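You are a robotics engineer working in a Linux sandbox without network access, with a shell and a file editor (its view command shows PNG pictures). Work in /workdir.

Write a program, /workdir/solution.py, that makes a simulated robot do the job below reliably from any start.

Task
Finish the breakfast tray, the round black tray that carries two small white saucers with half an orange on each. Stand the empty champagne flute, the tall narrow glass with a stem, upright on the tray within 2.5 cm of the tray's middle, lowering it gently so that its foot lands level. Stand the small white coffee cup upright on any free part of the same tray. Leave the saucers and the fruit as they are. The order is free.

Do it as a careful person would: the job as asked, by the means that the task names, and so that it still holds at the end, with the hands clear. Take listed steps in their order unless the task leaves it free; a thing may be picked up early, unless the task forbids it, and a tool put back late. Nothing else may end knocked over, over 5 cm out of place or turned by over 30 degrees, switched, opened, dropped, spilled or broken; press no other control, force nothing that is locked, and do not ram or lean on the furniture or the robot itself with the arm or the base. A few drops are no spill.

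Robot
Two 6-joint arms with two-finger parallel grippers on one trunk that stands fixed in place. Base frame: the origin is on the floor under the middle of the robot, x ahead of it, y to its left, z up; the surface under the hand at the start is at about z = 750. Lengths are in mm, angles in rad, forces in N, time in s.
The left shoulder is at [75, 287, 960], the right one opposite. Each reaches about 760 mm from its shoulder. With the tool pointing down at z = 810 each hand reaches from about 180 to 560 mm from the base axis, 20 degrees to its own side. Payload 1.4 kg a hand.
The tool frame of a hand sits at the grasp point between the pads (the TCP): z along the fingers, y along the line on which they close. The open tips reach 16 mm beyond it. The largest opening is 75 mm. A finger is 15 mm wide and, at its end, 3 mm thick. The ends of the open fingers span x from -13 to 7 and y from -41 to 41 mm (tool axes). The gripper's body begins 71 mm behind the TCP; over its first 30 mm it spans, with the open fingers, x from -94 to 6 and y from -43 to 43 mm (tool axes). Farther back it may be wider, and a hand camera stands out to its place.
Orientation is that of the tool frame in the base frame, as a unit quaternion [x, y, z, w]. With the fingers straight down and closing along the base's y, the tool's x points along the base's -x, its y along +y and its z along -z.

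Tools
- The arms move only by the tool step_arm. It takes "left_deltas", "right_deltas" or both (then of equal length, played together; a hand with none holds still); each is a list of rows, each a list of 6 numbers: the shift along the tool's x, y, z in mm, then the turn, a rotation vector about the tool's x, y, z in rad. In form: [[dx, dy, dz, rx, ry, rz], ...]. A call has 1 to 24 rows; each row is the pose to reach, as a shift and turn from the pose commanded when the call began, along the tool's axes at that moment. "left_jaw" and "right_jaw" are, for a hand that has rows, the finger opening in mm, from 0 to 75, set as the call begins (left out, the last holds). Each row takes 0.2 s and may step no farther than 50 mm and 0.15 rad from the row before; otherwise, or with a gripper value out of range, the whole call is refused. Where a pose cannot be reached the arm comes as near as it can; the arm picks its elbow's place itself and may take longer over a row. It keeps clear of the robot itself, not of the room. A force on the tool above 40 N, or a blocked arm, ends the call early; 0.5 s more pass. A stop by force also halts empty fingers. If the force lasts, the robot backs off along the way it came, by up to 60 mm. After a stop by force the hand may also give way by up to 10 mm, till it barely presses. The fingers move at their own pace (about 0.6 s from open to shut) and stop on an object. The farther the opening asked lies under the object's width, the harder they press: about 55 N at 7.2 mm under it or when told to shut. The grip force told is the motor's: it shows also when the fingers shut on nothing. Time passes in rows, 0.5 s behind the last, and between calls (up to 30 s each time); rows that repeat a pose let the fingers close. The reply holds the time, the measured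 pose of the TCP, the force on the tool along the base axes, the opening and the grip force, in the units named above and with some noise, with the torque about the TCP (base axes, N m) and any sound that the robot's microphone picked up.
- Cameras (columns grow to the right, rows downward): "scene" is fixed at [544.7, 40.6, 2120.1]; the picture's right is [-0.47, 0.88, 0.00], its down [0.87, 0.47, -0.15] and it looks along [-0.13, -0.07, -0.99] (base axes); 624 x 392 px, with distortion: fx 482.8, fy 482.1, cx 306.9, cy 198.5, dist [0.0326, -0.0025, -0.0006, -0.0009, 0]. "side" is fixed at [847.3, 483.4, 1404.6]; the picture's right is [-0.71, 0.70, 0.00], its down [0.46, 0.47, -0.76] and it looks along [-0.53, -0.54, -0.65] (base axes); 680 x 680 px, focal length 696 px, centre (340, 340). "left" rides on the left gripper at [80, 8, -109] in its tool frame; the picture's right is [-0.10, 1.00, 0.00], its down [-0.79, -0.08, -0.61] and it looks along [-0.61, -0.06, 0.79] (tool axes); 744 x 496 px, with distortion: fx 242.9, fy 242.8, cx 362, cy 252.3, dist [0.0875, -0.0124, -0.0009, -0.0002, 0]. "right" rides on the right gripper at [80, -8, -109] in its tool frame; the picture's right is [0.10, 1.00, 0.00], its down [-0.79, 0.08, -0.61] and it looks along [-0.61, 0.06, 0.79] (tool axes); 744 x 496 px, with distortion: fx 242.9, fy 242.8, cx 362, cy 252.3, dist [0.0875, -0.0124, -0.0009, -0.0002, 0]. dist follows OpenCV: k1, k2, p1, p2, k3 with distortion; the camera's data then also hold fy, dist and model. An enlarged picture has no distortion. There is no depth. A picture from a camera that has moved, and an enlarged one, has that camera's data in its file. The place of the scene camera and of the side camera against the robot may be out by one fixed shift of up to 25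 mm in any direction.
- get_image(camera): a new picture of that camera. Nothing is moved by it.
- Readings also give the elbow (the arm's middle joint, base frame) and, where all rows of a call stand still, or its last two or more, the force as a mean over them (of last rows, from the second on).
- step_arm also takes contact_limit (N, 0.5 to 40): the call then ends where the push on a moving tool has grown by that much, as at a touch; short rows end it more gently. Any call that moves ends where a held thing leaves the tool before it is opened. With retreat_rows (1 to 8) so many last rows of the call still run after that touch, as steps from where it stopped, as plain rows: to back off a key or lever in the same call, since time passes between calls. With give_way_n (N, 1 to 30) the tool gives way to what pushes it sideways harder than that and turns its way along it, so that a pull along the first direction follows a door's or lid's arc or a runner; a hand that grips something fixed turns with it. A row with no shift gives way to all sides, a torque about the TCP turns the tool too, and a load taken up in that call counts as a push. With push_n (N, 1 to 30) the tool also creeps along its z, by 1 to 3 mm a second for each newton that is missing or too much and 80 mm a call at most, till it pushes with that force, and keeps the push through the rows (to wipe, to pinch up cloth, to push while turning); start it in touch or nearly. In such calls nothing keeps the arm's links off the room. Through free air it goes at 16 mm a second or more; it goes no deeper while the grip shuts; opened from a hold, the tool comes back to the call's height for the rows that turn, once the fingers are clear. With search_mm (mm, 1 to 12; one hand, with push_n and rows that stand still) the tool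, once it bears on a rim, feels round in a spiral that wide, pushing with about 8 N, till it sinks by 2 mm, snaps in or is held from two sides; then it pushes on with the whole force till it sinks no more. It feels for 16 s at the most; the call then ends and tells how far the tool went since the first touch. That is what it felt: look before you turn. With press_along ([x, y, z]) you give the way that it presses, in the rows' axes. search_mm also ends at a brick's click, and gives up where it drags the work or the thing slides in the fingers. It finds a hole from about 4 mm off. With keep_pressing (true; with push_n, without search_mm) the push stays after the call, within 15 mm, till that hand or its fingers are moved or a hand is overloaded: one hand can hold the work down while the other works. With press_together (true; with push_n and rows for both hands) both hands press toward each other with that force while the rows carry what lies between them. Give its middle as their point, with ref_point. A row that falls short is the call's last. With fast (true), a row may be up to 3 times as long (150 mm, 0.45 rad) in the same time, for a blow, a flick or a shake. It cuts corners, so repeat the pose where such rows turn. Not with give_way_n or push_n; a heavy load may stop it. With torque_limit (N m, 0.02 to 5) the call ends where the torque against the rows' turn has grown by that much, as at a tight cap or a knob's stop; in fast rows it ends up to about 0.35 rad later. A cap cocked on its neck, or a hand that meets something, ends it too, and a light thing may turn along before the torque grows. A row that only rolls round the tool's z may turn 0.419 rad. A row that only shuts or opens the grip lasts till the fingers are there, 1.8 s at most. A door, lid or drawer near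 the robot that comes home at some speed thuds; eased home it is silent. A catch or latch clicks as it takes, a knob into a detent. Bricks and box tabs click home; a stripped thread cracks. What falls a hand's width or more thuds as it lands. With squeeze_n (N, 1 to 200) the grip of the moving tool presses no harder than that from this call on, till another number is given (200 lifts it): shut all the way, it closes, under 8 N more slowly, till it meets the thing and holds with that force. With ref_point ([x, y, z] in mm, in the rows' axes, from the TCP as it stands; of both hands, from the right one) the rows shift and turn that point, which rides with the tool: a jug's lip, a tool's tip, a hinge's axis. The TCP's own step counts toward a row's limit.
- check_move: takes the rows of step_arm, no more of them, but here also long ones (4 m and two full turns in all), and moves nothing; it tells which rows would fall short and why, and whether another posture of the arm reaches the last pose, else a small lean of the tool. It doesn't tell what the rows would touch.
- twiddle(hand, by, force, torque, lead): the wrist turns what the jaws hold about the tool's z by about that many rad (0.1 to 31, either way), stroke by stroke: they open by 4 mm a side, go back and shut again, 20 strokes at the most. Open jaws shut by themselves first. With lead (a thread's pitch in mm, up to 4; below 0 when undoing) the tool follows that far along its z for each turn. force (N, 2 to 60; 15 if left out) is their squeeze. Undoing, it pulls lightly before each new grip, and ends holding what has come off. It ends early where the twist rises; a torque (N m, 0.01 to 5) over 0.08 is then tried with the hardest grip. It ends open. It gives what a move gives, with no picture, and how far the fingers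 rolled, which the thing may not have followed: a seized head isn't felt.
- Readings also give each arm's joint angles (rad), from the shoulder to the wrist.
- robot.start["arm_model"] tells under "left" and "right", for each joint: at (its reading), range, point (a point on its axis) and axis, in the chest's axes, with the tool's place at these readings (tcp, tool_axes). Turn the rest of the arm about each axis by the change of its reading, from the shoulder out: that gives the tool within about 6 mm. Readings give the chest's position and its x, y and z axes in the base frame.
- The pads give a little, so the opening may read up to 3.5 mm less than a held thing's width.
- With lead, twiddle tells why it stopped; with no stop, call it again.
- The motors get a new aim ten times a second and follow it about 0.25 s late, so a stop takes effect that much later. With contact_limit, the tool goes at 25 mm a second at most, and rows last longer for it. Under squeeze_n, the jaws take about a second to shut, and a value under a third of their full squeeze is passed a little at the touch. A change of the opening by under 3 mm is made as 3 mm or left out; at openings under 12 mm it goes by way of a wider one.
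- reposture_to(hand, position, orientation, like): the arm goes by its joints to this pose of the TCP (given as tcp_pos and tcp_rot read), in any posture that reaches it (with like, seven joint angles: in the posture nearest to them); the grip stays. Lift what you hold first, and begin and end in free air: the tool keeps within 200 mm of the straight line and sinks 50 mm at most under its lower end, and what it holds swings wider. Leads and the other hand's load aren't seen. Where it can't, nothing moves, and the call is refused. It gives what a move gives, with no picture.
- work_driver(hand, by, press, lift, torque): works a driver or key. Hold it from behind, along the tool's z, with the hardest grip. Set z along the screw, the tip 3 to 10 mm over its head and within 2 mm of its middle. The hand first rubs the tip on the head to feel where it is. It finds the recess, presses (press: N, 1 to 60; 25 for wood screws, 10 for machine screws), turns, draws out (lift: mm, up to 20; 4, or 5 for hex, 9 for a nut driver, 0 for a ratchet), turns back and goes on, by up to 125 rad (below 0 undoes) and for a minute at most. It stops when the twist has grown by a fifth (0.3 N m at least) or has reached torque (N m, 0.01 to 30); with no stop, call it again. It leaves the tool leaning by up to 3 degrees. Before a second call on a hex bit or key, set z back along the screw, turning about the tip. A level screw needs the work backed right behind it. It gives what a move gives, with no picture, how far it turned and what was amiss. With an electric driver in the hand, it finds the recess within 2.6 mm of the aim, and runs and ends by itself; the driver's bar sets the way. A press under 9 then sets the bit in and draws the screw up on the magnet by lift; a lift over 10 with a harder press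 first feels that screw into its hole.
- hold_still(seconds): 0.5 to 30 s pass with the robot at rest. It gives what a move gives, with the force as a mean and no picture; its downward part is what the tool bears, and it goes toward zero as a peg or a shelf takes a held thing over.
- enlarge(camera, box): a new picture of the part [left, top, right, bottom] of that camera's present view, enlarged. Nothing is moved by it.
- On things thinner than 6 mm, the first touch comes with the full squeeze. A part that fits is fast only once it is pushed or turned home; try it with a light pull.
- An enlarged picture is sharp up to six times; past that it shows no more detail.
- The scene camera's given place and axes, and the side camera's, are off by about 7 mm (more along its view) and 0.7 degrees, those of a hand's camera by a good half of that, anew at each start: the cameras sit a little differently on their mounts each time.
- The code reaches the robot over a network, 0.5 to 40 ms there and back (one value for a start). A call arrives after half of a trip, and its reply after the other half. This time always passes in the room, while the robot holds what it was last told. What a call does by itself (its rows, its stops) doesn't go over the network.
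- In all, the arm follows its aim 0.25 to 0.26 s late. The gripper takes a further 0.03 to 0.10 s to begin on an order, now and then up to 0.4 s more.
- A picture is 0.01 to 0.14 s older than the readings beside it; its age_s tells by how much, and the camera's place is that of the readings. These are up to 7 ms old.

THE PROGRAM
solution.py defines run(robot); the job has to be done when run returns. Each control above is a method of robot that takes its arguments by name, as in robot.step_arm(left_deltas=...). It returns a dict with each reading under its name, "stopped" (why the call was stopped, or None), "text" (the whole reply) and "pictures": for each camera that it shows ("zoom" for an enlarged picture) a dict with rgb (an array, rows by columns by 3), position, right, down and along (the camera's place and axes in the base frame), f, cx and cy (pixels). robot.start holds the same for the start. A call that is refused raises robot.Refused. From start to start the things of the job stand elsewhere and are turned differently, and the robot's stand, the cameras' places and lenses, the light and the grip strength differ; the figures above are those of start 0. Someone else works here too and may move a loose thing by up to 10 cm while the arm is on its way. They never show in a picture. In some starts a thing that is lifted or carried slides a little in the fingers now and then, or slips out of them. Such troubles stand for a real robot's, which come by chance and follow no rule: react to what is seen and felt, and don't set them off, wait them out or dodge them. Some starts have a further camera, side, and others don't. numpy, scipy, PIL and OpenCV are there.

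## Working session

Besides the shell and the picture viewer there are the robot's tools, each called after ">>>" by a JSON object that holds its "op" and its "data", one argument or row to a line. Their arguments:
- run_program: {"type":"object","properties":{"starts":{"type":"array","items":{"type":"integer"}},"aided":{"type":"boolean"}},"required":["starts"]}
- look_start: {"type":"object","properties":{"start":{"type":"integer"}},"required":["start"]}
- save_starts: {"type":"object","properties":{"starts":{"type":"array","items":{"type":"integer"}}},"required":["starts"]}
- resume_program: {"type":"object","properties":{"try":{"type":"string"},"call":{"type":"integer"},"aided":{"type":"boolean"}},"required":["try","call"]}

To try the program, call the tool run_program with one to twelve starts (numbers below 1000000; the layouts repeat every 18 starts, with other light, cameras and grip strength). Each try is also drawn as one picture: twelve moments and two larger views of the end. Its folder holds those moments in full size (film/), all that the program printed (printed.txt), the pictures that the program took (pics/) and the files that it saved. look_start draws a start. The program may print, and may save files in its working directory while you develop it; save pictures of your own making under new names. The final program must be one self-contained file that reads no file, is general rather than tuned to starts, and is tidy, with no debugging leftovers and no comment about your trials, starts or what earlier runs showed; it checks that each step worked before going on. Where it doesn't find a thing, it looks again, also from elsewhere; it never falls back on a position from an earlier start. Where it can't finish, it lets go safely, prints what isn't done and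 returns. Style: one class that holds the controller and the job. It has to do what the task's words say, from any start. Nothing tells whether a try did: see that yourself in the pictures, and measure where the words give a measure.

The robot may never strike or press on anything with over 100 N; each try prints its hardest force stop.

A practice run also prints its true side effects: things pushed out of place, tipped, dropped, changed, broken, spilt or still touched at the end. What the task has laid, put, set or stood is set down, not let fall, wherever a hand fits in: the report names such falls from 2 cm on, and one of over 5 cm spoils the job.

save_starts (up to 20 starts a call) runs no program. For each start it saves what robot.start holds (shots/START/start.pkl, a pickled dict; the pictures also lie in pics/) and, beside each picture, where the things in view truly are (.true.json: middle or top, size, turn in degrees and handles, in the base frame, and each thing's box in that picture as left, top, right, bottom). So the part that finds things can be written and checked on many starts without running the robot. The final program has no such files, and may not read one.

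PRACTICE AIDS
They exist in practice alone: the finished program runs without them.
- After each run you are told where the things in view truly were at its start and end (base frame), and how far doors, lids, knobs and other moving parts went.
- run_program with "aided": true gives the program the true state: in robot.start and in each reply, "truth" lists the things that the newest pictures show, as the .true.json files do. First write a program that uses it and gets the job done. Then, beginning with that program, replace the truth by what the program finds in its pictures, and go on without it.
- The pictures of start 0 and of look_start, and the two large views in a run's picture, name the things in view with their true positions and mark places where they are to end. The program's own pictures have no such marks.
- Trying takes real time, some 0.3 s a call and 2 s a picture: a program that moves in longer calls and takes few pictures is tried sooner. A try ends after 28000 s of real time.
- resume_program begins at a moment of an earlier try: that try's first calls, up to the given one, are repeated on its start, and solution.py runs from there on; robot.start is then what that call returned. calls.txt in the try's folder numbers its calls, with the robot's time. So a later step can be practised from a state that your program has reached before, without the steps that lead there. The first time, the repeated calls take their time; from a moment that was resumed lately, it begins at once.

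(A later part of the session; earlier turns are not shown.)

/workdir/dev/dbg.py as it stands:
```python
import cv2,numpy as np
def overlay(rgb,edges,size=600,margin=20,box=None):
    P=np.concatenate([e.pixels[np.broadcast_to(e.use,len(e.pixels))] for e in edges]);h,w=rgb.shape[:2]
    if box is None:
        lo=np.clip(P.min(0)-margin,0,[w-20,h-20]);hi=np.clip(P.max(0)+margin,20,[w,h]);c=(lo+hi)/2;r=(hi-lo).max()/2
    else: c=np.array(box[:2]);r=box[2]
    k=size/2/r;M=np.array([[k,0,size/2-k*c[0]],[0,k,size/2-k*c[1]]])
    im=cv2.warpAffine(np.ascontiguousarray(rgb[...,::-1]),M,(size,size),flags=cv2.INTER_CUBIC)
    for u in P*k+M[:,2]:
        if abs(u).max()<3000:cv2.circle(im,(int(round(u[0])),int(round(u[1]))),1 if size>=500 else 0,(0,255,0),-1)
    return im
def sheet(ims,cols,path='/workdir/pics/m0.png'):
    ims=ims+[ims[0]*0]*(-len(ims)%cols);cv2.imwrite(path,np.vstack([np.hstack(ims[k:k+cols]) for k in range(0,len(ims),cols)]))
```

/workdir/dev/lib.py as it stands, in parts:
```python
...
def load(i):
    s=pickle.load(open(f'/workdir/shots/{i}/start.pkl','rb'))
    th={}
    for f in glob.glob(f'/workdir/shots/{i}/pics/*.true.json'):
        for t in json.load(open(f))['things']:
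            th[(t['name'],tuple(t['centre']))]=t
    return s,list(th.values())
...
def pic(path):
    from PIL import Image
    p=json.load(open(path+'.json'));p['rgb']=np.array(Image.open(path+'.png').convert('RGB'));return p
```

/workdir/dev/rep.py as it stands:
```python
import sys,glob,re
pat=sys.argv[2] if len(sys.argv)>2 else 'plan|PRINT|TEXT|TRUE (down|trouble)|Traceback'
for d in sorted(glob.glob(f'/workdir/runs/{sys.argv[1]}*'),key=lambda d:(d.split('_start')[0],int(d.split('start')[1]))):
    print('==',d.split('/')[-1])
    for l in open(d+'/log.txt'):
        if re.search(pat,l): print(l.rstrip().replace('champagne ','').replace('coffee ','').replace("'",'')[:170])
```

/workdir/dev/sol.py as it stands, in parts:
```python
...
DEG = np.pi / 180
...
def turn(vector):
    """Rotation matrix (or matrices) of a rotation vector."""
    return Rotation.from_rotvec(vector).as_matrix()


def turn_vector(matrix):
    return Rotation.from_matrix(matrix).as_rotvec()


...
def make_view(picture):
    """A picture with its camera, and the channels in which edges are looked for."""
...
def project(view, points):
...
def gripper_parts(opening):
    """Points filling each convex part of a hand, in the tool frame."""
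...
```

```bash
cd /workdir/dev; cat > carry.py <<'E'
import sys,glob,re
# per check: estimated slide / support / (true z - est z) / true tilt
for d in sorted(glob.glob(f'/workdir/runs/{sys.argv[1]}*'),key=lambda d:(d.split('_start')[0],int(d.split('start')[1]))):
    print('\n==',d.split('/')[-1],end='')
    for l in open(d+'/log.txt'):
        w=l.replace('[',' ').replace(']',' ').split()
        if len(w)<3:continue
        if w[2]=='plan':print('\n',w[0],w[3],w[5],*[round(float(x)) for x in w[6:10]],'z',w[11],':',end=' ')
        if w[2]=='slip':print(f'{float(w[5]):.0f}/{float(w[8])*100:.0f}',end='')
        if w[2:4]==['TRUE','carry']:i=w.index('z');print(f'({float(w[i+1])-float(w[i+3]):.0f},{w[i+5]})',end='')
        if w[2]=='slip' or w[2:4]==['TRUE','carry']:print(end=' ' if w[2]!='slip' or not 'TRUE' in open(d+'/log.txt').read() else '')
        if w[2]=='TRUE' and w[3] in('down','trouble'):print(w[3],w[4],w[5],'z',w[7],w[9],'tilt',w[11],end=' ')
        if w[2]=='PRINT' and w[3]!='Done:':print('!!',w[0],*w[4:14],end=' ')
E
python3 carry.py 010; echo; python3 rep.py 010_start20 'sight|truth coffee|PRINT' | head -12;  python3 rep.py 010_start18 'sight|truth coffee|PRINT' | head -9; python3 rep.py 010_start16 'cupfits|TRUE carry' | tail -14
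```

```text
== 010_start4
 241 right flute 30 32 41 13 z 37.50 : -31/70(2,1) !! 262 the champagne flute has slid in the fingers. trouble -99. -312. z 0.50 6.06 tilt 1 
 538 right flute 30 2 41 13 z 37.50 : -5/74(5,2) -4/70(4,1) -4/77(5,2) -4/66(4,1) -5/63(4,1) -5/64(3,1) -7/78(6,1) -8/74(6,1) -8/64(6,1) -9/70(6,0) -8/74(6,0) down 3. 4. z 4.50 -1.59 tilt 1 
 719 right cup 42 105 49 3 z 37.50 : 2/69(-1,1) 0/67(-1,1) 2/54(-3,8) 3/65(-2,2) 2/60(-2,1) 2/46(-3,3) 2/46(-3,2) 2/51(-2,1) down -104. -4. z 5.00 7.20 tilt 3 
== 010_start16
 76 right flute 25 15 35 13 z 37.50 : -4/73(3,3) -5/72(4,0) -4/77(4,1) -5/67(4,2) -5/57(4,1) -5/75(3,2) -5/75(3,1) -6/61(5,1) -3/59(-0,0) -8/72(5,3) -7/73(5,1) down 7. 3. z 4.50 -0.18 tilt 2 
 163 right cup 62 45 0 13 z 37.50 : 0/80(-0,2) 0/79(-0,1) 0/73(-1,1) 0/73(-1,0) -0/75(-1,1) 0/78(-1,1) 0/64(-2,1) -0/62(-3,1) -0/68(-3,1) 1/65(-3,1) down -83. -26. z 4.00 7.08 tilt 1 
== 010_start18
 63 right flute 25 26 41 13 z 37.50 : -5/70(3,3) -5/78(4,1) -5/72(4,1) -6/70(4,2) -6/73(5,1) -6/77(4,2) -7/73(5,1) -8/66(6,1) -8/68(6,1) -6/76(5,0) down 2. 5. z 4.50 -1.70 tilt 0 
 133 right cup 55 55 7 13 z 37.50 : !! 137 the coffee cup is not where it was seen. 
 150 right cup 55 32 27 13 z 37.50 : -1/74(0,2) -1/77(-0,0) -1/68(0,1) -1/61(0,1) -1/60(-0,1) -1/69(-0,0) -1/67(-1,1) -0/66(-1,0) down -103. -17. z 4.00 5.02 tilt 1 
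== 010_start20
 42 right cup 55 -24 36 13 z 37.50 : !! 46 the coffee cup is not where it was seen. 
 77 right cup 55 -22 36 13 z 37.50 : -17/58(-3,0) !! 95 the coffee cup has slid in the fingers. trouble -100. -261. z 1.00 3.62 tilt 5 
 136 right cup 55 -22 36 13 z 37.50 : 1/62(-2,2) 1/68(-2,1) 1/77(-3,2) 1/66(-3,2) 1/62(-6,1) 1/66(-7,0) 2/66(-8,1) 2/69(-8,1) down -101. -7. z 4.00 11.99 tilt 1 
 186 right flute 25 14 39 13 z 37.50 : -6/71(4,3) -43/74(5,1) !! 210 the champagne flute has slid in the fingers. trouble 60. -256. z 10.50 3.89 tilt 2 
 231 right flute 25 15 39 13 z 37.50 : -7/69(4,3) -7/71(4,1) -7/74(5,2) -7/68(5,0) -6/66(4,0) -8/73(4,1) -11/75(5,2) -10/75(4,1) -10/71(3,0) -10/69(5,1) -9/76(5,1) down 3. 6. z 4.50 -0.87 tilt 1 
== 010_start20
  1   3.8 truth cup (339.0, -198.0, 779.0) 0 153.00
 44  32.4 sight cup [0. 0. 0.] 0.64
 45  34.8 truth cup (403.0, -170.0, 779.0) 0 148.00
 46  34.8 truth cup (405.0, -169.0, 779.0) 0 148.00
 46  34.8 sight cup [ 6. -11. 0.] 0.08
 46  34.8 PRINT Setback: the cup is not where it was seen.
 47  36.8 truth cup (429.0, -159.0, 779.0) 0 147.00
 79  52.2 sight cup [0. 2. 0.] 0.89
 81  54.7 sight cup [-1. 0. 0.] 0.83
 84  56.2 sight cup [ 0. -1. 0.] 0.70
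 93  65.8 truth cup (429.0, -157.0, 779.0) 0 149.00
== 010_start18
  1   1.4 truth cup (282.0, -207.0, 779.0) 0 -138.00
 70  40.8 sight flute [1. 0. 0.] 0.94
 72  42.9 sight flute [-1. 0. 0.] 0.98
 74  43.7 sight flute [0. 0. 0.] 0.98
135 102.6 sight cup [ 0. -1. 0.] 0.76
136 105.0 truth cup (348.0, -197.0, 779.0) 0 -137.00
137 105.0 truth cup (350.0, -196.0, 779.0) 0 -137.00
137 105.0 sight cup [ 1. -7. 0.] -0.03
184 128.5 cupfits [(0.1, 0.73), (0.1, 0.72), (-18.1, 0.17), (-22.4, 0.18)]
184 128.5 TRUE carry [-190. -199.] z 36.00 est 36.83 tilt 0 est 0.77 w 65.80 26.20
186 130.0 cupfits [(-0.3, 0.73), (-0.4, 0.75), (-14.0, 0.17), (-19.0, 0.23)]
186 130.0 TRUE carry [-171. -154.] z 37.00 est 37.54 tilt 1 est 1.43 w 65.80 26.70
188 131.0 cupfits [(3.3, 0.58), (0.1, 0.78), (-18.3, 0.25), (-18.6, 0.18)]
188 131.0 TRUE carry [-164. -139.] z 38.00 est 39.30 tilt 1 est 1.01 w 65.80 26.10
190 132.7 cupfits [(0.1, 0.64), (0.1, 0.64), (-17.9, 0.18), (-24.7, 0.19)]
190 132.7 TRUE carry [-126. -90.] z 36.00 est 38.27 tilt 1 est 0.45 w 65.80 26.20
192 134.3 cupfits [(-0.4, 0.62), (-0.9, 0.57), (-17.1, 0.2), (-26.1, 0.19)]
192 134.3 TRUE carry [-92. -38.] z 35.00 est 37.58 tilt 1 est 1.14 w 65.80 26.40
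194 135.1 cupfits [(-0.2, 0.68), (-1.1, 0.55), (-16.4, 0.24), (-25.0, 0.21)]
194 135.1 TRUE carry [-85. -30.] z 35.00 est 37.72 tilt 1 est 0.29 w 65.80 26.50
196 136.0 cupfits [(0.6, 0.65), (-0.2, 0.65), (-16.3, 0.21), (-27.5, 0.17)]
196 136.0 TRUE carry [-86. -30.] z 28.00 est 31.00 tilt 1 est 0.39 w 65.80 26.30
```

```bash
cd /workdir/dev; awk '$1>=208 && $1<=221' ../runs/010_start20/log.txt | cut -c1-130 | sed 's/champagne //'; echo; awk '$1>=95 && $1<=106' ../runs/010_start20/log.txt | grep -v TRUE | cut -c1-130; for s in 16 18 ; do echo; grep -E 'TRUE lowering|lower |slip' ../runs/010_start$s/log.txt | grep -B13 -m1 'lower \[' | cut -c1-110; done
```

```text
208 164.9 foot 4.00 -5.00 0.72
208 164.9 slip [ 3. -1.3 -6.4] [-0.1 -0.7] 0.71
208 164.9 TRUE carry [ 50. -257.] z 8.50 est 4.17 tilt 3 est 3.03 w 50.50 22.20
209 166.9 truth flute (586.0, -157.0, 859.0) 1 137.00
210 166.9 foot 4.00 -40.00 0.95
210 166.9 slip [ 3.1 -3.1 -43.4] [-1.1 -0.9] 0.74
210 166.9 TRUE carry [ 56. -257.] z 6.50 est 1.34 tilt 1 est 1.11 w 49.70 23.10
210 166.9 PRINT Setback: the flute has slid in the fingers.
211 167.7 truth flute (586.0, -157.0, 860.0) 1 137.00
212 168.8 truth flute (587.0, -157.0, 860.0) 1 137.00
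213 169.9 truth flute (588.0, -157.0, 861.0) 1 137.00
213 169.9 TRUE lowering [ 58. -257.] z 8.50 est 3.21 tilt 1 est 1.08 w 49.70 22.90
214 171.1 truth flute (590.0, -156.0, 863.0) 1 137.00
214 171.1 TRUE lowering [ 60. -256.] z 10.50 est 4.06 tilt 1 est 1.19 w 49.70 23.30
215 172.2 truth flute (590.0, -156.0, 863.0) 2 137.00
215 172.2 TRUE lowering [ 60. -256.] z 10.50 est 3.89 tilt 2 est 1.42 w 49.70 23.00
215 172.2 lower [2. 3.2 4.1 3.9] [0.9, -0.3, 0.6]
215 172.2 TRUE trouble [ 60. -256.] z 10.50 est 3.89 tilt 2 est 1.42 w 49.70 23.00
216 174.5 truth flute (593.0, -157.0, 852.0) 0 137.00

 95  67.8 cupfits [(0.3, 0.26), (-16.2, 0.47), (-17.0, 0.58), (-17.2, 0.58)] 
 95  67.8 slip [ 2.7 1.7 -17. ] [ 0.3 -1.1] 0.58
 95  67.8 PRINT Setback: the coffee cup has slid in the fingers.
 96  68.7 truth coffee cup (424.0, -161.0, 786.0) 1 156.00
 97  69.4 truth coffee cup (424.0, -162.0, 786.0) 2 156.00
 98  70.5 truth coffee cup (428.0, -162.0, 784.0) 6 158.00
100  72.7 truth coffee cup (429.0, -161.0, 784.0) 6 158.00
101  73.8 truth coffee cup (429.0, -161.0, 781.0) 6 158.00
102  74.9 truth coffee cup (429.0, -161.0, 780.0) 6 158.00
104  77.1 truth coffee cup (430.0, -161.0, 780.0) 5 158.00
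104  77.1 lower [9.3 8.3 8.1 5. 4.2 3.9 3.6] [-2.3, 0.9, 5.7]
105  79.5 truth coffee cup (432.0, -160.0, 779.0) 0 158.00

115  69.0 slip [ 7.1 1.9 -3.1] [-0. 3.4] 0.59
119  71.5 slip [-2.2 -2.5 -8.3] [0.1 0.1] 0.72
123  73.7 slip [-1.7 -5.7 -7.3] [0.3 0.1] 0.73
125  76.4 TRUE lowering [3. 0.] z 17.50 est 13.08 tilt 0 est 0.33 w 48.20 26.30
126  77.5 TRUE lowering [4. 0.] z 17.50 est 12.48 tilt 0 est 0.33 w 48.20 26.50
127  78.7 TRUE lowering [3. 0.] z 13.50 est 8.78 tilt 0 est 0.27 w 48.20 26.20
128  79.8 TRUE lowering [3. 0.] z 11.50 est 7.38 tilt 0 est 0.39 w 48.20 26.50
129  81.0 TRUE lowering [3. 1.] z 9.50 est 4.38 tilt 0 est 0.39 w 48.20 26.40
130  82.1 TRUE lowering [4. 1.] z 7.50 est 2.87 tilt 0 est 0.55 w 48.20 26.10
131  83.2 TRUE lowering [4. 1.] z 5.50 est 0.67 tilt 0 est 0.55 w 48.20 25.80
132  84.3 TRUE lowering [4. 1.] z 4.50 est -0.35 tilt 1 est 0.82 w 48.20 26.60
133  85.5 TRUE lowering [5. 2.] z 4.50 est -0.06 tilt 1 est 1.16 w 48.20 26.50
134  86.6 TRUE lowering [7. 3.] z 4.50 est -0.18 tilt 2 est 1.58 w 48.20 25.70
134  86.6 lower [11.2 9.1 8.5 4.8 3.4 0.4 -1.1 -3.3 -4.3 -4.1 -4.2] [-0.8, -0.2, 2.3]

 94  62.9 slip [-4.5 -1. -6.8] [ 0.1 -0.1] 0.73
 96  64.3 slip [-3.7 -1.9 -7.5] [ 0.7 -0.1] 0.66
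 98  65.1 slip [-4.2 -2.3 -8.5] [ 0.4 -0.3] 0.68
101  66.6 slip [-3.2 -1.6 -6.5] [0.6 0.1] 0.76
103  69.3 TRUE lowering [-1. 4.] z 16.50 est 10.89 tilt 0 est 0.42 w 48.20 22.70
104  70.4 TRUE lowering [0. 4.] z 13.50 est 8.78 tilt 0 est 0.42 w 48.20 22.70
105  71.5 TRUE lowering [-1. 4.] z 11.50 est 6.30 tilt 0 est 0.39 w 48.20 22.50
106  72.6 TRUE lowering [0. 4.] z 9.50 est 3.79 tilt 0 est 0.42 w 48.20 22.70
107  73.8 TRUE lowering [-1. 3.] z 5.50 est 0.50 tilt 0 est 0.39 w 48.20 22.80
108  74.9 TRUE lowering [-1. 3.] z 4.50 est -1.41 tilt 0 est 0.42 w 48.20 23.10
109  76.0 TRUE lowering [0. 4.] z 4.50 est -1.34 tilt 0 est 0.46 w 48.20 22.80
110  77.1 TRUE lowering [1. 5.] z 4.50 est -1.57 tilt 0 est 0.69 w 48.20 22.40
111  78.2 TRUE lowering [2. 5.] z 4.50 est -1.70 tilt 0 est 1.11 w 48.20 22.50
111  78.2 lower [ 9.8 6.9 4.8 2.3 -0.2 -3.5 -5.4 -5.3 -5.6 -5.7] [-1.6, -0.7, 2.0]
```

```bash
cd /workdir/dev; cat > lag.py <<'E'
from sol import *
import pickle,sys
def lags(d):
    st,rec=pickle.load(open(d+'/rec.pkl','rb'))
    rp=lambda o,h:(np.array(o[h+'_tcp_pos']),Rotation.from_quat(o[h+'_tcp_rot']).as_matrix())
    aim={h:rp(st,h) for h in('left','right')}
    for n,(name,k,o) in enumerate(rec,1):
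        if name!='step_arm':continue
        h='left' if 'left_deltas' in k else 'right';r=np.array(k[h+'_deltas']);aim[h]=aim[h][0]+aim[h][1]@r[-1,:3],aim[h][1]@turn(r[-1,3:])
        yield n,h,o,len(r),aim[h],rp(o,h)
        if o['stopped'] or 'out of reach' in o['text']:aim[h]=rp(o,h)
if __name__=='__main__':
  for n,h,o,nr,a,r in lags('../runs/'+sys.argv[1]):
    if int(sys.argv[2])<=n<=int(sys.argv[3]):print(n,o['time_s'],nr,'aim',a[0],'lag',r[0]-a[0],turn_vector(a[1].T@r[1])/DEG,'z',r[0][2].round(1),'F',o[h+'_wrist_force'],o[h+'_width'])
E
python3 lag.py 010_start20 188 217
```

```text
188 145.9 19 aim [ 422.8  262.5 1021. ] lag [-1.6  2.7 -0.8] [-0.7  0.4 -0.7] z 1020.2 F [-2.9, 0.5, -1.2] 75.1
189 146.7 1 aim [ 422.8  262.5 1021. ] lag [-1.5  2.7 -0.8] [-0.7  0.4 -0.7] z 1020.2 F [-2.4, 0.0, -1.6] 75.1
192 150.1 14 aim [ 498.3 -170.8 1030.4] lag [-1.7 -2.2  0.5] [0.5 0.  0.6] z 1030.9 F [-5.7, -1.6, -3.5] 75.1
194 152.1 7 aim [ 500.  -172.8  910.5] lag [2.9 1.6 5. ] [-0.1 -0.6 -0.1] z 915.5 F [0.1, -0.3, 4.2] 75.1
196 152.8 1 aim [ 495.3 -175.5  911.4] lag [ 2.1  1.8 -3.1] [-0.   0.5  0.1] z 908.3 F [3.6, 1.9, -1.7] 75.1
197 153.6 1 aim [ 495.2 -176.   917.9] lag [ 1.8  2.5 -2.3] [-0.1  0.1  0.1] z 915.6 F [2.7, 1.5, -1.1] 75.1
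198 154.3 1 aim [ 495.2 -176.   917.9] lag [ 1.8  2.5 -2.3] [-0.1  0.1  0.1] z 915.6 F [3.1, 0.9, -1.1] 75.1
201 155.2 1 aim [ 495.6 -176.9  919.9] lag [ 1.2  2.7 -2. ] [-0.3 -0.   0.1] z 917.9 F [2.9, 0.9, -1.1] 75.1
202 156.9 6 aim [ 540.  -166.1  920. ] lag [-2.4  0.2  2.5] [-0.1 -0.6  0.1] z 922.5 F [-7.4, -1.2, 1.8] 75.1
203 157.6 1 aim [ 542.7 -164.5  916.6] lag [-2.6  0.1  3. ] [-0.1 -0.5  0.1] z 919.6 F [-4.5, -0.8, 1.1] 75.1
204 158.7 3 aim [ 565.5 -158.4  915.3] lag [-1.4  0.2  3.9] [-0.2 -0.6  0.1] z 919.2 F [-5.4, -1.5, 1.0] 75.1
205 159.8 3 aim [ 586.  -153.2  914.4] lag [-1.2  0.2  4. ] [-0.2 -0.6  0.2] z 918.4 F [-6.4, -2.3, 0.3] 75.1
206 163.3 8 aim [ 586.  -153.2  914.4] lag [-1.1  0.1  4.2] [-0.2 -0.6 -0. ] z 918.6 F [-3.3, -1.3, 1.7] 50.5
207 164.9 5 aim [ 586.  -153.2  951.9] lag [ -7.  -1. -23.] [0.1 3.1 0.1] z 928.9 F [0.6, 0.0, -4.6] 50.5
209 166.9 5 aim [ 588.9 -151.5  985.4] lag [ -6.   -1.3 -21.8] [0.1 3.3 0. ] z 963.6 F [1.0, 1.2, -3.5] 49.7
211 167.7 1 aim [ 589.6 -154.4  987.5] lag [ -6.2  -0.6 -23.1] [ 0.3  3.3 -0.3] z 964.4 F [4.2, 1.9, -5.2] 49.7
212 168.8 3 aim [ 589.6 -154.4  982.5] lag [ -5.9  -0.5 -18.2] [ 0.3  3.2 -0.4] z 964.3 F [0.8, -0.4, -1.8] 49.7
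213 169.9 3 aim [ 589.6 -154.4  980. ] lag [ -5.1  -0.3 -14.5] [ 0.3  2.7 -0.4] z 965.5 F [5.2, 2.4, -0.9] 49.7
214 171.1 3 aim [ 589.6 -154.4  977.5] lag [ -4.3  -0.6 -11.1] [ 0.3  2.4 -0.3] z 966.4 F [1.5, 1.1, 0.3] 49.7
215 172.2 3 aim [ 589.6 -154.4  975. ] lag [-4.2 -0.5 -8.8] [ 0.3  2.2 -0.3] z 966.2 F [0.9, -0.3, 0.6] 49.7
216 174.5 8 aim [ 589.6 -154.4  975. ] lag [-2.2  0.2 -5.4] [ 0.2  1.2 -0.4] z 969.6 F [1.0, 0.8, -0.2] 74.5
217 178.9 19 aim [ 309.8  519.4 1019.5] lag [ 0.  -1.4 -0. ] [ 0.2 -0.1  0.3] z 1019.5 F [1.9, 0.0, 0.3] 75.1
```

```bash
cd /workdir/dev; cat > t13.py <<'E'
from sol import *
from lib import *
from lag import lags
from dbg import *
ims=[]
def draw(p,pos,ax,w,shift=0):
    v=make_view(p);im=p['rgb'].copy();k=3;im=cv2.resize(im,None,fx=k,fy=k,interpolation=cv2.INTER_CUBIC);im=np.uint8(255*(im/255)**.6);P=[]
    for part in gripper_parts(w):
        u=project(v,pos+shift+part@ax.T)*k;P.append(u);cv2.polylines(im,[cv2.convexHull(np.int32(u))],True,(0,255,0),1,cv2.LINE_AA)
    P=np.vstack(P);ims.append(overlay(im,[SimpleNamespace(pixels=P[:1],use=True)],520,box=(*(P.min(0)+P.max(0))/2,np.ptp(P,axis=0).max()/2+90)))
s,th=load(0)
for h in('right','left'):
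    draw(s['pictures']['side'],np.array(s[h+'_tcp_pos']),Rotation.from_quat(s[h+'_tcp_rot']).as_matrix(),75)
L={n:r for n,h,o,nr,a,r in lags('../runs/007_start0')}
draw(pic('../runs/007_start0/pics/116_left'),*L[101],50)
sheet(ims,3)
E
python3 t13.py
```

```text
(no output)
```

View /workdir/pics/m0.png

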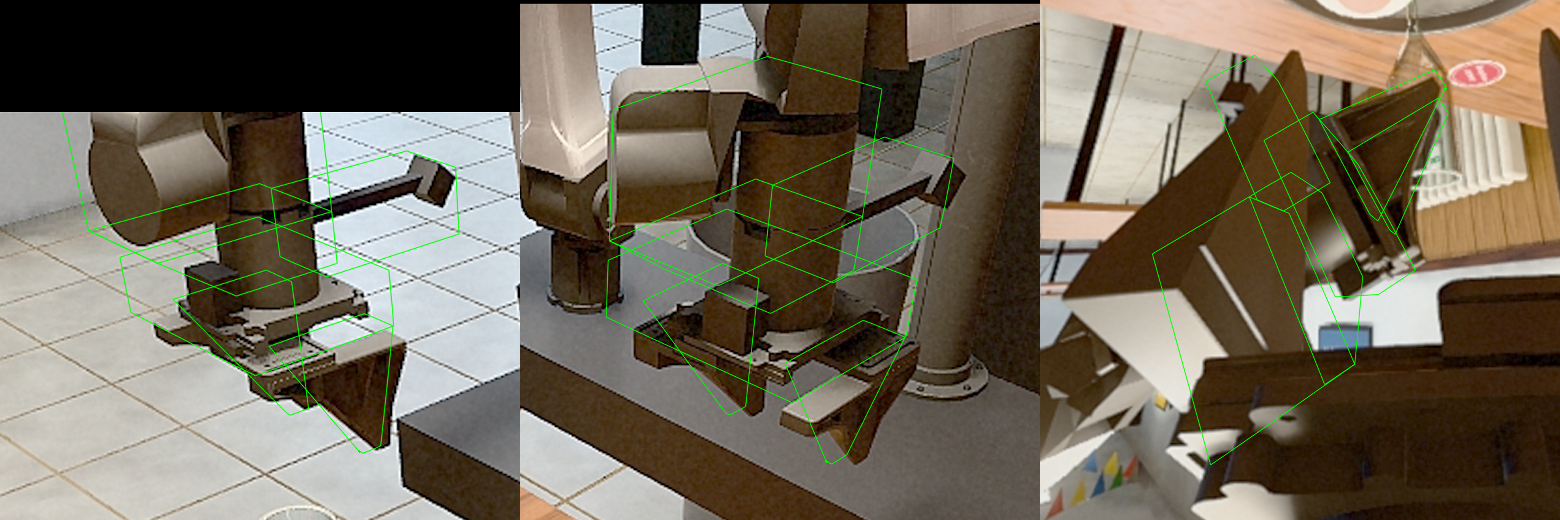

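```bash
cd /workdir/dev; wc -l *.py; cat build.sh; cat a_vision.py
```

```text
   382 a_vision.py
   180 b_arm.py
   644 c_job.py
   537 c_job_v1.py
    13 carry.py
    42 d_debug.py
    13 dbg.py
     8 ed.py
    39 head.py
    14 lag.py
    39 lib.py
    11 mont.py
     3 own.py
     6 rep.py
  1248 sol.py
    18 t1.py
    27 t10.py
     8 t11.py
    13 t12.py
    16 t13.py
    33 t2.py
    10 t3.py
    39 t4.py
    26 t5.py
    17 t6.py
     8 t7.py
    15 t8.py
    10 t9.py
    64 v0.py
  3483 total
#!/bin/bash
cd /workdir/dev
cat a_vision.py b_arm.py c_job.py d_debug.py > sol.py
if [ "$1" = final ]; then cat a_vision.py b_arm.py c_job.py | grep -vE '^\s*(note|peek)\(' > ../solution.py; else cp sol.py ../solution.py; fi
python3 -m py_compile ../solution.py
"""Finish the breakfast tray: stand the champagne flute in its middle and the coffee cup beside it.

All the things are round, so they are found by fitting circles of known size to the pictures.
The fixed camera surveys the table. A hand's readings are some degrees off, so each hand learns
its true pose from how its own camera sees the tray. One hand carries; the other watches the
carried thing, so that it can be levelled before it is set down.

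Lengths are in mm and angles in rad. A pose is a position and a matrix whose columns are the axes.
"""
from contextlib import suppress
from itertools import islice
from types import SimpleNamespace

import cv2
import numpy as np
from scipy.spatial.transform import Rotation

DEG = np.pi / 180
UP = np.array([0.0, 0.0, 1.0])

TABLE_Z = 750.0
TRAVEL_Z = 1020.0  # a hand at this height passes over everything on the table
WORK_MIDDLE, WORK_RADIUS = np.array([480.0, 0.0, TABLE_Z]), 480.0
OPEN = 75.0
BODY_MARGINS = (13, 3)  # room between a hand and the robot's body: wanted, and needed

TRAY = SimpleNamespace(radius=175.0, bottom_radius=166.0, rim=22.5, floor=4.0)
SAUCER = SimpleNamespace(radius=57.7, rim=13.7, fruit_radius=36.0, fruit_top=40.0)

# rings: radius, height and width of the bright bands by which a thing is seen.
# slide_limit: how far it may slide down in the fingers before it needs a new grip.
FLUTE = SimpleNamespace(
    name="champagne flute", radius=31.0, height=205.0,
    rings=((29.8, 1.5, 2.3), (23.8, 203.7, 2.3)), likeness=0.35,
    grip_height=148.0, grip_width=50.0, squeeze=25.0, slide_limit=22.0,
    pitches=np.array([25, 30, 20, 15]) * DEG)
CUP = SimpleNamespace(
    name="coffee cup", radius=33.0, height=58.0,
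    rings=((31.8, 58.0, 3.0),), likeness=0.65,
    grip_height=40.0, grip_width=65.0, squeeze=30.0, slide_limit=12.0,
    pitches=np.array([55, 62, 48, 69, 76, 42, 83]) * DEG)
CUP_PROFILE = ((20.0, 0.0), (32.5, 27.0), (33.0, 58.0))  # radius, height
HANDLE = SimpleNamespace(reach=57.5, top=51.0)

# Outline of the open finger on the tool's +y side, as its own camera sees it (tool frame).
FINGER_INNER = np.array([[-3.8, 37.5, 15.0], [-22.3, 37.5, -7.7], [-39.3, 37.5, -34.0]])
FINGER_OUTER = np.array([[6.0, 39.8, 14.0], [6.0, 44.5, -12.0], [6.0, 57.9, -44.0]])

# What parts a hand's true pose from its reading: six joint offsets, a shift of the tool, the
# fixed camera's shift against the robot, and a shift and turn that change along the way.
ERROR_SPREAD = np.r_[np.array([0.8, 0.8, 0.8, 2.5, 2.5, 2.5]) * DEG, 5, 5, 5, 20, 20, 5,
                     2.5, 2.5, 2.5, np.full(3, 0.5 * DEG)]


# ---------------------------------------------------------------- geometry

def turn(vector):
    """Rotation matrix (or matrices) of a rotation vector."""
    return Rotation.from_rotvec(vector).as_matrix()


def turn_vector(matrix):
    return Rotation.from_matrix(matrix).as_rotvec()


def heading(yaw):
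    """Level unit vector(s) at this yaw."""
    return np.stack([np.cos(yaw), np.sin(yaw), np.zeros_like(yaw)], -1)


def bearing(vector):
    return np.arctan2(vector[..., 1], vector[..., 0])


def level_distance(a, b):
    return np.linalg.norm((a - b)[..., :2], axis=-1)


def circle(count):
    return heading(np.arange(count) * 2 * np.pi / count)


def disc_grid(centre, radius, step):
    """Points of a level grid within radius of centre."""
    ticks = np.arange(-(radius // step), radius // step + 1) * step
    x, y = np.meshgrid(ticks, ticks)
    inside = np.hypot(x, y) <= radius
    return centre + np.stack([x[inside], y[inside], 0 * x[inside]], -1)


# ---------------------------------------------------------------- pictures

def make_view(picture):
    """A picture with its camera, and the channels in which edges are looked for."""
    red, green, blue = cv2.split(cv2.GaussianBlur(np.float32(picture["rgb"]), (0, 0), 0.7))
    light, cool = np.log(0.4 * green + 0.6 * blue + 25) / 0.3, (blue - red) / 25
    return SimpleNamespace(
        eye=np.array(picture["position"], float),
        axes=np.array([picture["right"], picture["down"], picture["along"]], float),
        focal=np.array([picture["f"], picture.get("fy", picture["f"])]),
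        centre=np.array([picture["cx"], picture["cy"]]) - 0.5,
        dist=np.array(picture.get("dist", np.zeros(5)), float),
        light=light, cool=cool, pale=light + cool, free=np.ones(red.shape, np.float32))


def altered(record, **changes):
    return SimpleNamespace(**{**vars(record), **changes})


def displaced(view, error, pivot):
    """The view with its camera shifted by error[:3] and turned about pivot by error[3:6]."""
    rotation = turn(error[3:6])
    return altered(view, axes=view.axes @ rotation.T,
                   eye=pivot + rotation @ (view.eye - pivot) + error[:3])


def project(view, points):
    local = (points - view.eye) @ view.axes.T
    depth = np.maximum(local[..., 2], 1.0)
    x, y = local[..., 0] / depth, local[..., 1] / depth
    k1, k2, p1, p2, k3 = view.dist
    r2 = np.minimum(x * x + y * y, 3.5)
    gain = 1 + r2 * (k1 + r2 * (k2 + r2 * k3)) + 2 * np.clip(p1 * y + p2 * x, -0.1, 0.1)
    return np.stack([x * gain + p2 * r2, y * gain + p1 * r2], -1) * view.focal + view.centre


def sample(image, pixels):
    """Interpolated values of the image at any array of pixels; 0 outside it."""
    flat = np.clip(pixels.reshape(-1, 2), -1e4, 1e4)
    table = np.zeros((len(flat) // 1024 + 1, 1024, 2), np.float32)
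    table.reshape(-1, 2)[:len(flat)] = flat
    values = cv2.remap(image, table, None, cv2.INTER_LINEAR)
    return values.ravel()[:len(flat)].reshape(pixels.shape[:-1])


def normals(tangents, outward):
    """Unit normals of a curve in a picture, on the side that outward points to."""
    normal = tangents[..., ::-1] * [1, -1]
    normal /= np.linalg.norm(normal, axis=-1, keepdims=True) + 1e-9
    return normal * np.sign((normal * outward).sum(-1, keepdims=True))


def outline(view, centres, radius, count, tilt=np.eye(3)):
    """Pixels and outward normals of the circle(s) about these centres."""
    pixels = project(view, centres[..., None, :] + radius * circle(count) @ tilt.T)
    tangents = np.roll(pixels, -1, -2) - np.roll(pixels, 1, -2)
    return pixels, normals(tangents, pixels - pixels.mean(-2, keepdims=True))


def pixels_per_mm(view, point):
    return view.focal[0] / max((point - view.eye) @ view.axes[2], 30.0)


def seen_mean(view, pixels, values):
    """Mean of the clipped values over the visible part of each outline; small parts count less."""
    seen = sample(view.free, pixels) > 0.99
    return (np.clip(values, -0.3, 1) * seen).sum(-1) / np.maximum(seen.sum(-1), 0.5 * seen.shape[-1])


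def best_places(score, places, count=1, apart=40.0):
    """The best-scoring places that lie apart from each other, as (place, score) pairs."""
    scores = np.concatenate([score(places[k:k + 4000]) for k in range(0, len(places), 4000)])
    found = []
    for _ in range(count):
        best = np.argmax(scores)
        found.append((places[best], scores[best]))
        scores[level_distance(places, places[best]) < apart] = -1
    return found


# ---------------------------------------------------------------- fitting models to edges

def edge(view, channel, pixels, normal, use=True):
    """A curve across which the channel is expected to fall along the normal."""
    return SimpleNamespace(view=view, image=getattr(view, channel), pixels=pixels,
                           normal=normal, use=use)


def measure_edge(curve, reach):
    """For each point: offset of the best edge along its normal, its strength, and if it is seen."""
    offsets = np.arange(-reach - 1, reach + 1.1, 0.25)
    line = curve.pixels[:, None] + curve.normal[:, None] * offsets[:, None]
    values = sample(curve.image, line)
    fall, offsets = values[:, :-8] - values[:, 8:], offsets[4:-4]
    best = np.argmax(np.tanh(fall / 2) * np.exp(-0.3 * (offsets / reach) ** 2), 1)
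    seen = (sample(curve.view.free, line).min(1) > 0.99) & curve.use
    return offsets[best], np.clip(2 * fall[np.arange(len(best)), best] - 0.1, 0, 1) * seen, seen


def fit_edges(model, mean, cov, reaches, start=None):
    """Robustly fit model(x), a list of edges, to the pictures under a Gaussian prior on x.

    Gives x, its covariance, the number of edge points in view and the share of them that fit.
    """
    root = np.linalg.cholesky(cov)
    x = np.array(mean if start is None else start, float)
    for reach in reaches:
        curves = model(x)
        offset, strength, seen = map(np.concatenate, zip(*[measure_edge(c, reach) for c in curves]))
        pixels = np.concatenate([c.pixels for c in curves])
        normal = np.concatenate([c.normal for c in curves])
        nudged = [np.concatenate([c.pixels for c in model(x + 1e-3 * step)]) for step in root.T]
        slope = 1e3 * ((np.array(nudged) - pixels) * normal).sum(-1).T * seen[:, None]
        change = np.zeros(len(x))
        for scale in 0.6 * np.geomspace(reach, reaches[-1], 6):
            weight = strength / (1 + ((offset - slope @ change) / scale) ** 2) ** 2
            information = slope.T @ (slope * weight[:, None]) + np.eye(len(x))
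            change = np.linalg.solve(
                information, slope.T @ (weight * offset) - np.linalg.solve(root, x - mean))
        x = x + root @ change
    return SimpleNamespace(x=x, cov=root @ np.linalg.inv(information) @ root.T,
                           seen=seen.sum(), support=weight.sum() / max(seen.sum(), 1))


def spread(*deviations):
    """Covariance of independent values with these standard deviations."""
    return np.diag(np.square(deviations, dtype=float))


# ---------------------------------------------------------------- the tray

def tray_score(view, centres):
    """How much each place looks like the middle of a black disc on wood."""
    inner = project(view, centres[:, None] + (TRAY.radius - 14) * circle(48) + TRAY.rim * UP)
    outer = project(view, centres[:, None] + (TRAY.radius + 14) * circle(48) + TRAY.rim / 2 * UP)
    return seen_mean(view, outer, (sample(view.cool, inner) - sample(view.cool, outer)) / 1.5)


def saucer_score(view, centres):
    """How much each place looks like a white saucer with an orange on it."""
    dark, white, fruit = (project(view, centres[:, None] + radius * circle(32) + height * UP)
                          for radius, height in ((SAUCER.radius + 5, SAUCER.rim),
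                                                 (SAUCER.radius - 5, SAUCER.rim), (20, 32)))
    return seen_mean(view, dark, np.minimum(sample(view.light, white) - sample(view.light, dark),
                                            sample(view.cool, white) - sample(view.cool, fruit)) / 2)


def tray_edges(view, tray):
    pixels, normal = outline(view, tray.centre + TRAY.rim * UP, TRAY.radius, 90)
    bottom, _ = outline(view, tray.centre, TRAY.bottom_radius, 90)
    edges = [edge(view, "cool", pixels, normal, use=((bottom - pixels) * normal).sum(1) < 0)]
    for saucer in tray.saucers:
        pixels, normal = outline(view, saucer + SAUCER.rim * UP, SAUCER.radius, 40)
        edges.append(edge(view, "light", pixels + 0.4 * normal, normal))
    return edges


def find_tray(view, near, radius, height_doubt=0.01):
    """The tray and its saucers, or None. Its apparent size also tells how far it lies from the
    camera: rise is how much higher than the table it seems, within about height_doubt."""
    (centre, score), = best_places(lambda p: tray_score(view, p), disc_grid(near, radius, 6))
    saucers = best_places(lambda p: saucer_score(view, p), disc_grid(centre, 140, 2), 2, 100)
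    places = np.array([centre] + [place for place, likeness in saucers if likeness > 0.35])
    if score < 0.4 or len(places) < 2:
        return None

    def tray_at(x, rise):
        shifted = places + np.c_[x.reshape(-1, 2), np.full(len(places), rise)]
        return SimpleNamespace(centre=shifted[0], saucers=shifted[1:])

    doubts = [height_doubt] + [10] * 2 * len(places)
    reach = max(3, 12 * pixels_per_mm(view, centre))
    fit = fit_edges(lambda x: tray_edges(view, tray_at(x[1:], x[0])), np.zeros(len(doubts)),
                    spread(*doubts), np.geomspace(reach, 2, 5))
    return altered(tray_at(fit.x[1:], 0), rise=fit.x[0]) if fit.support > 0.5 else None


def rough_turn(view, tray, pivot):
    """The turn of a hand's camera about pivot that best lays the tray's colours on the picture."""
    patches = [(tray.centre + 160 * circle(40) + 20 * UP, view.cool - 0.5 * view.light),
               (tray.centre + 195 * circle(40) + 10 * UP, -view.cool)]
    for saucer in tray.saucers:
        patches += [(saucer + 47 * circle(14) + 14 * UP, 0.5 * view.cool + 0.25 * view.light),
                    (saucer + 20 * circle(8) + 32 * UP, -0.5 * view.cool)]
    ticks = np.arange(-10.5, 10.6, 1.5) * DEG
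    turns = np.stack(np.meshgrid(ticks, ticks, ticks), -1).reshape(-1, 3)
    score = -3 * (turns ** 2).sum(1)
    for points, image in patches:
        pixels = project(view, (points - pivot) @ turn(turns) + pivot)
        seen = sample(view.free, pixels)
        score += ((sample(image, pixels) * seen).sum(1) + image.mean()) / (seen.sum(1) + 1)
    return turns[np.argmax(score)]


# ---------------------------------------------------------------- flute, cup and fingers

def ring_score(view, kind, ring, bases):
    """How much one of a thing's bright rings shows, for each of these places of its base."""
    radius, height, width = ring
    centres = bases + height * UP
    pixels, normal = outline(view, centres, radius, 36)
    gap = max(2.0, 1.2 * width * pixels_per_mm(view, centres.mean(0))) * normal
    band = sample(view.light, pixels)
    outside = band - sample(view.light, pixels + gap)
    inside = band - sample(view.light, pixels - gap)
    if kind is CUP:
        inside += np.clip(sample(view.pale, pixels - gap) - sample(view.pale, pixels + gap) - 0.5, -1, 0.6)
    return seen_mean(view, pixels + gap, 1.5 * np.minimum(outside, inside))


def thing_score(view, kind, bases):
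    """How much each place looks like the base of this thing, standing upright."""
    scores = np.array([ring_score(view, kind, ring, bases) for ring in kind.rings])
    return (scores.mean(0) + scores.min(0)) / 2


def ring_edges(view, rings, base, tilt=np.eye(3)):
    edges = []
    for radius, height, width in rings:
        centre = base + height * tilt[:, 2]
        pixels, normal = outline(view, centre, radius, 60, tilt)
        half = np.hypot(1.2, width / 2 * pixels_per_mm(view, centre)) * normal
        edges += [edge(view, "light", pixels + half, normal),
                  edge(view, "light", pixels - half, -normal)]
    return edges


def cup_edges(view, base, tilt):
    """The outline of a cup seen from close by, and the near side of its mouth."""
    rings = [outline(view, base + height * tilt[:, 2], radius, 48, tilt) for radius, height in CUP_PROFILE]
    hull = cv2.convexHull(np.float32(np.vstack([pixels for pixels, _ in rings])), returnPoints=False)
    hull = np.vstack([pixels for pixels, _ in rings])[hull.ravel()]
    middle = project(view, base + CUP.height / 2 * tilt[:, 2])
    sides = normals(np.roll(hull, -1, 0) - hull, hull - middle)
    rays = circle(60)[:, :2]
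    nearness = rays @ sides.T / ((hull - middle) * sides).sum(1)
    pixels, normal = rings[-1]
    near = circle(48) @ tilt.T @ (view.eye - base) > 0.5 * np.linalg.norm((view.eye - base) @ tilt[:, :2])
    return [edge(view, "pale", middle + rays / nearness.max(1, keepdims=True), sides[nearness.argmax(1)]),
            edge(view, "light", pixels - normal, -normal, use=near)]


def handle_scores(view, base):
    """How much a pale bar shows beside the cup, for each of 120 directions."""
    out = circle(120)[:, None]
    bar = base + HANDLE.top * UP + out * np.linspace(38, 50, 5)[:, None]
    left, middle, right = (sample(view.pale, project(view, bar + side * np.cross(UP, out)))
                           for side in (7, 0, -7))
    return seen_mean(view, project(view, bar), (middle - np.maximum(left, right)) / 3)


def surroundings(kind, base, margin):
    """Points that enclose a thing with a margin."""
    ring = base + (kind.radius + margin) * circle(12)
    return np.vstack([ring - margin / 2 * UP, ring + kind.height * UP])


def find_thing(view, kind, near, radius):
    """The upright thing within radius of near, with its base and (a cup's) handle, or None."""
    low, high = kind.rings[0], kind.rings[-1]
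    matches = []
    for base, score in best_places(lambda p: ring_score(view, kind, low, p), disc_grid(near, radius, 1), 3, 6):
        (_, top_score), = best_places(lambda p: ring_score(view, kind, high, p), disc_grid(base, 8, 1))
        matches.append((min(score, top_score), base))
    score, base = max(matches, key=lambda match: match[0])
    note("find", kind.name, base, score, np.argmax(handle_scores(view, base)) * 3, handle_scores(view, base).max())
    if score < kind.likeness:
        return None
    handle = np.argmax(handle_scores(view, base)) * 3 * DEG if kind is CUP else 0.0
    return SimpleNamespace(kind=kind, base=base, handle=handle)


def finger_edges(view):
    """The open fingers' outlines in a view whose camera is given in the tool frame."""
    edges = []
    for side in (1, -1):
        for corners, inward in ((FINGER_INNER, side), (FINGER_OUTER, -side)):
            for first, last in zip(corners, corners[1:]):
                pixels = project(view, np.linspace(first, last, 12) * [1, side, 1])
                edges.append(edge(view, "light", pixels,
                                  normals(np.gradient(pixels, axis=0), [inward, 0])))
    return edges


def find_mount(view):
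    """How far a hand's camera sits from its given place, from where it sees its own fingers."""
    def edges(shift):
        return finger_edges(altered(view, eye=view.eye + shift))

    fits = [fit_edges(edges, np.zeros(3), spread(3, 3, 3), (6, 4, 2, 2), start=shift)
            for shift in np.vstack([np.zeros(3), 4 * np.eye(3), -4 * np.eye(3)])]
    return max(fits, key=lambda fit: fit.support)
```

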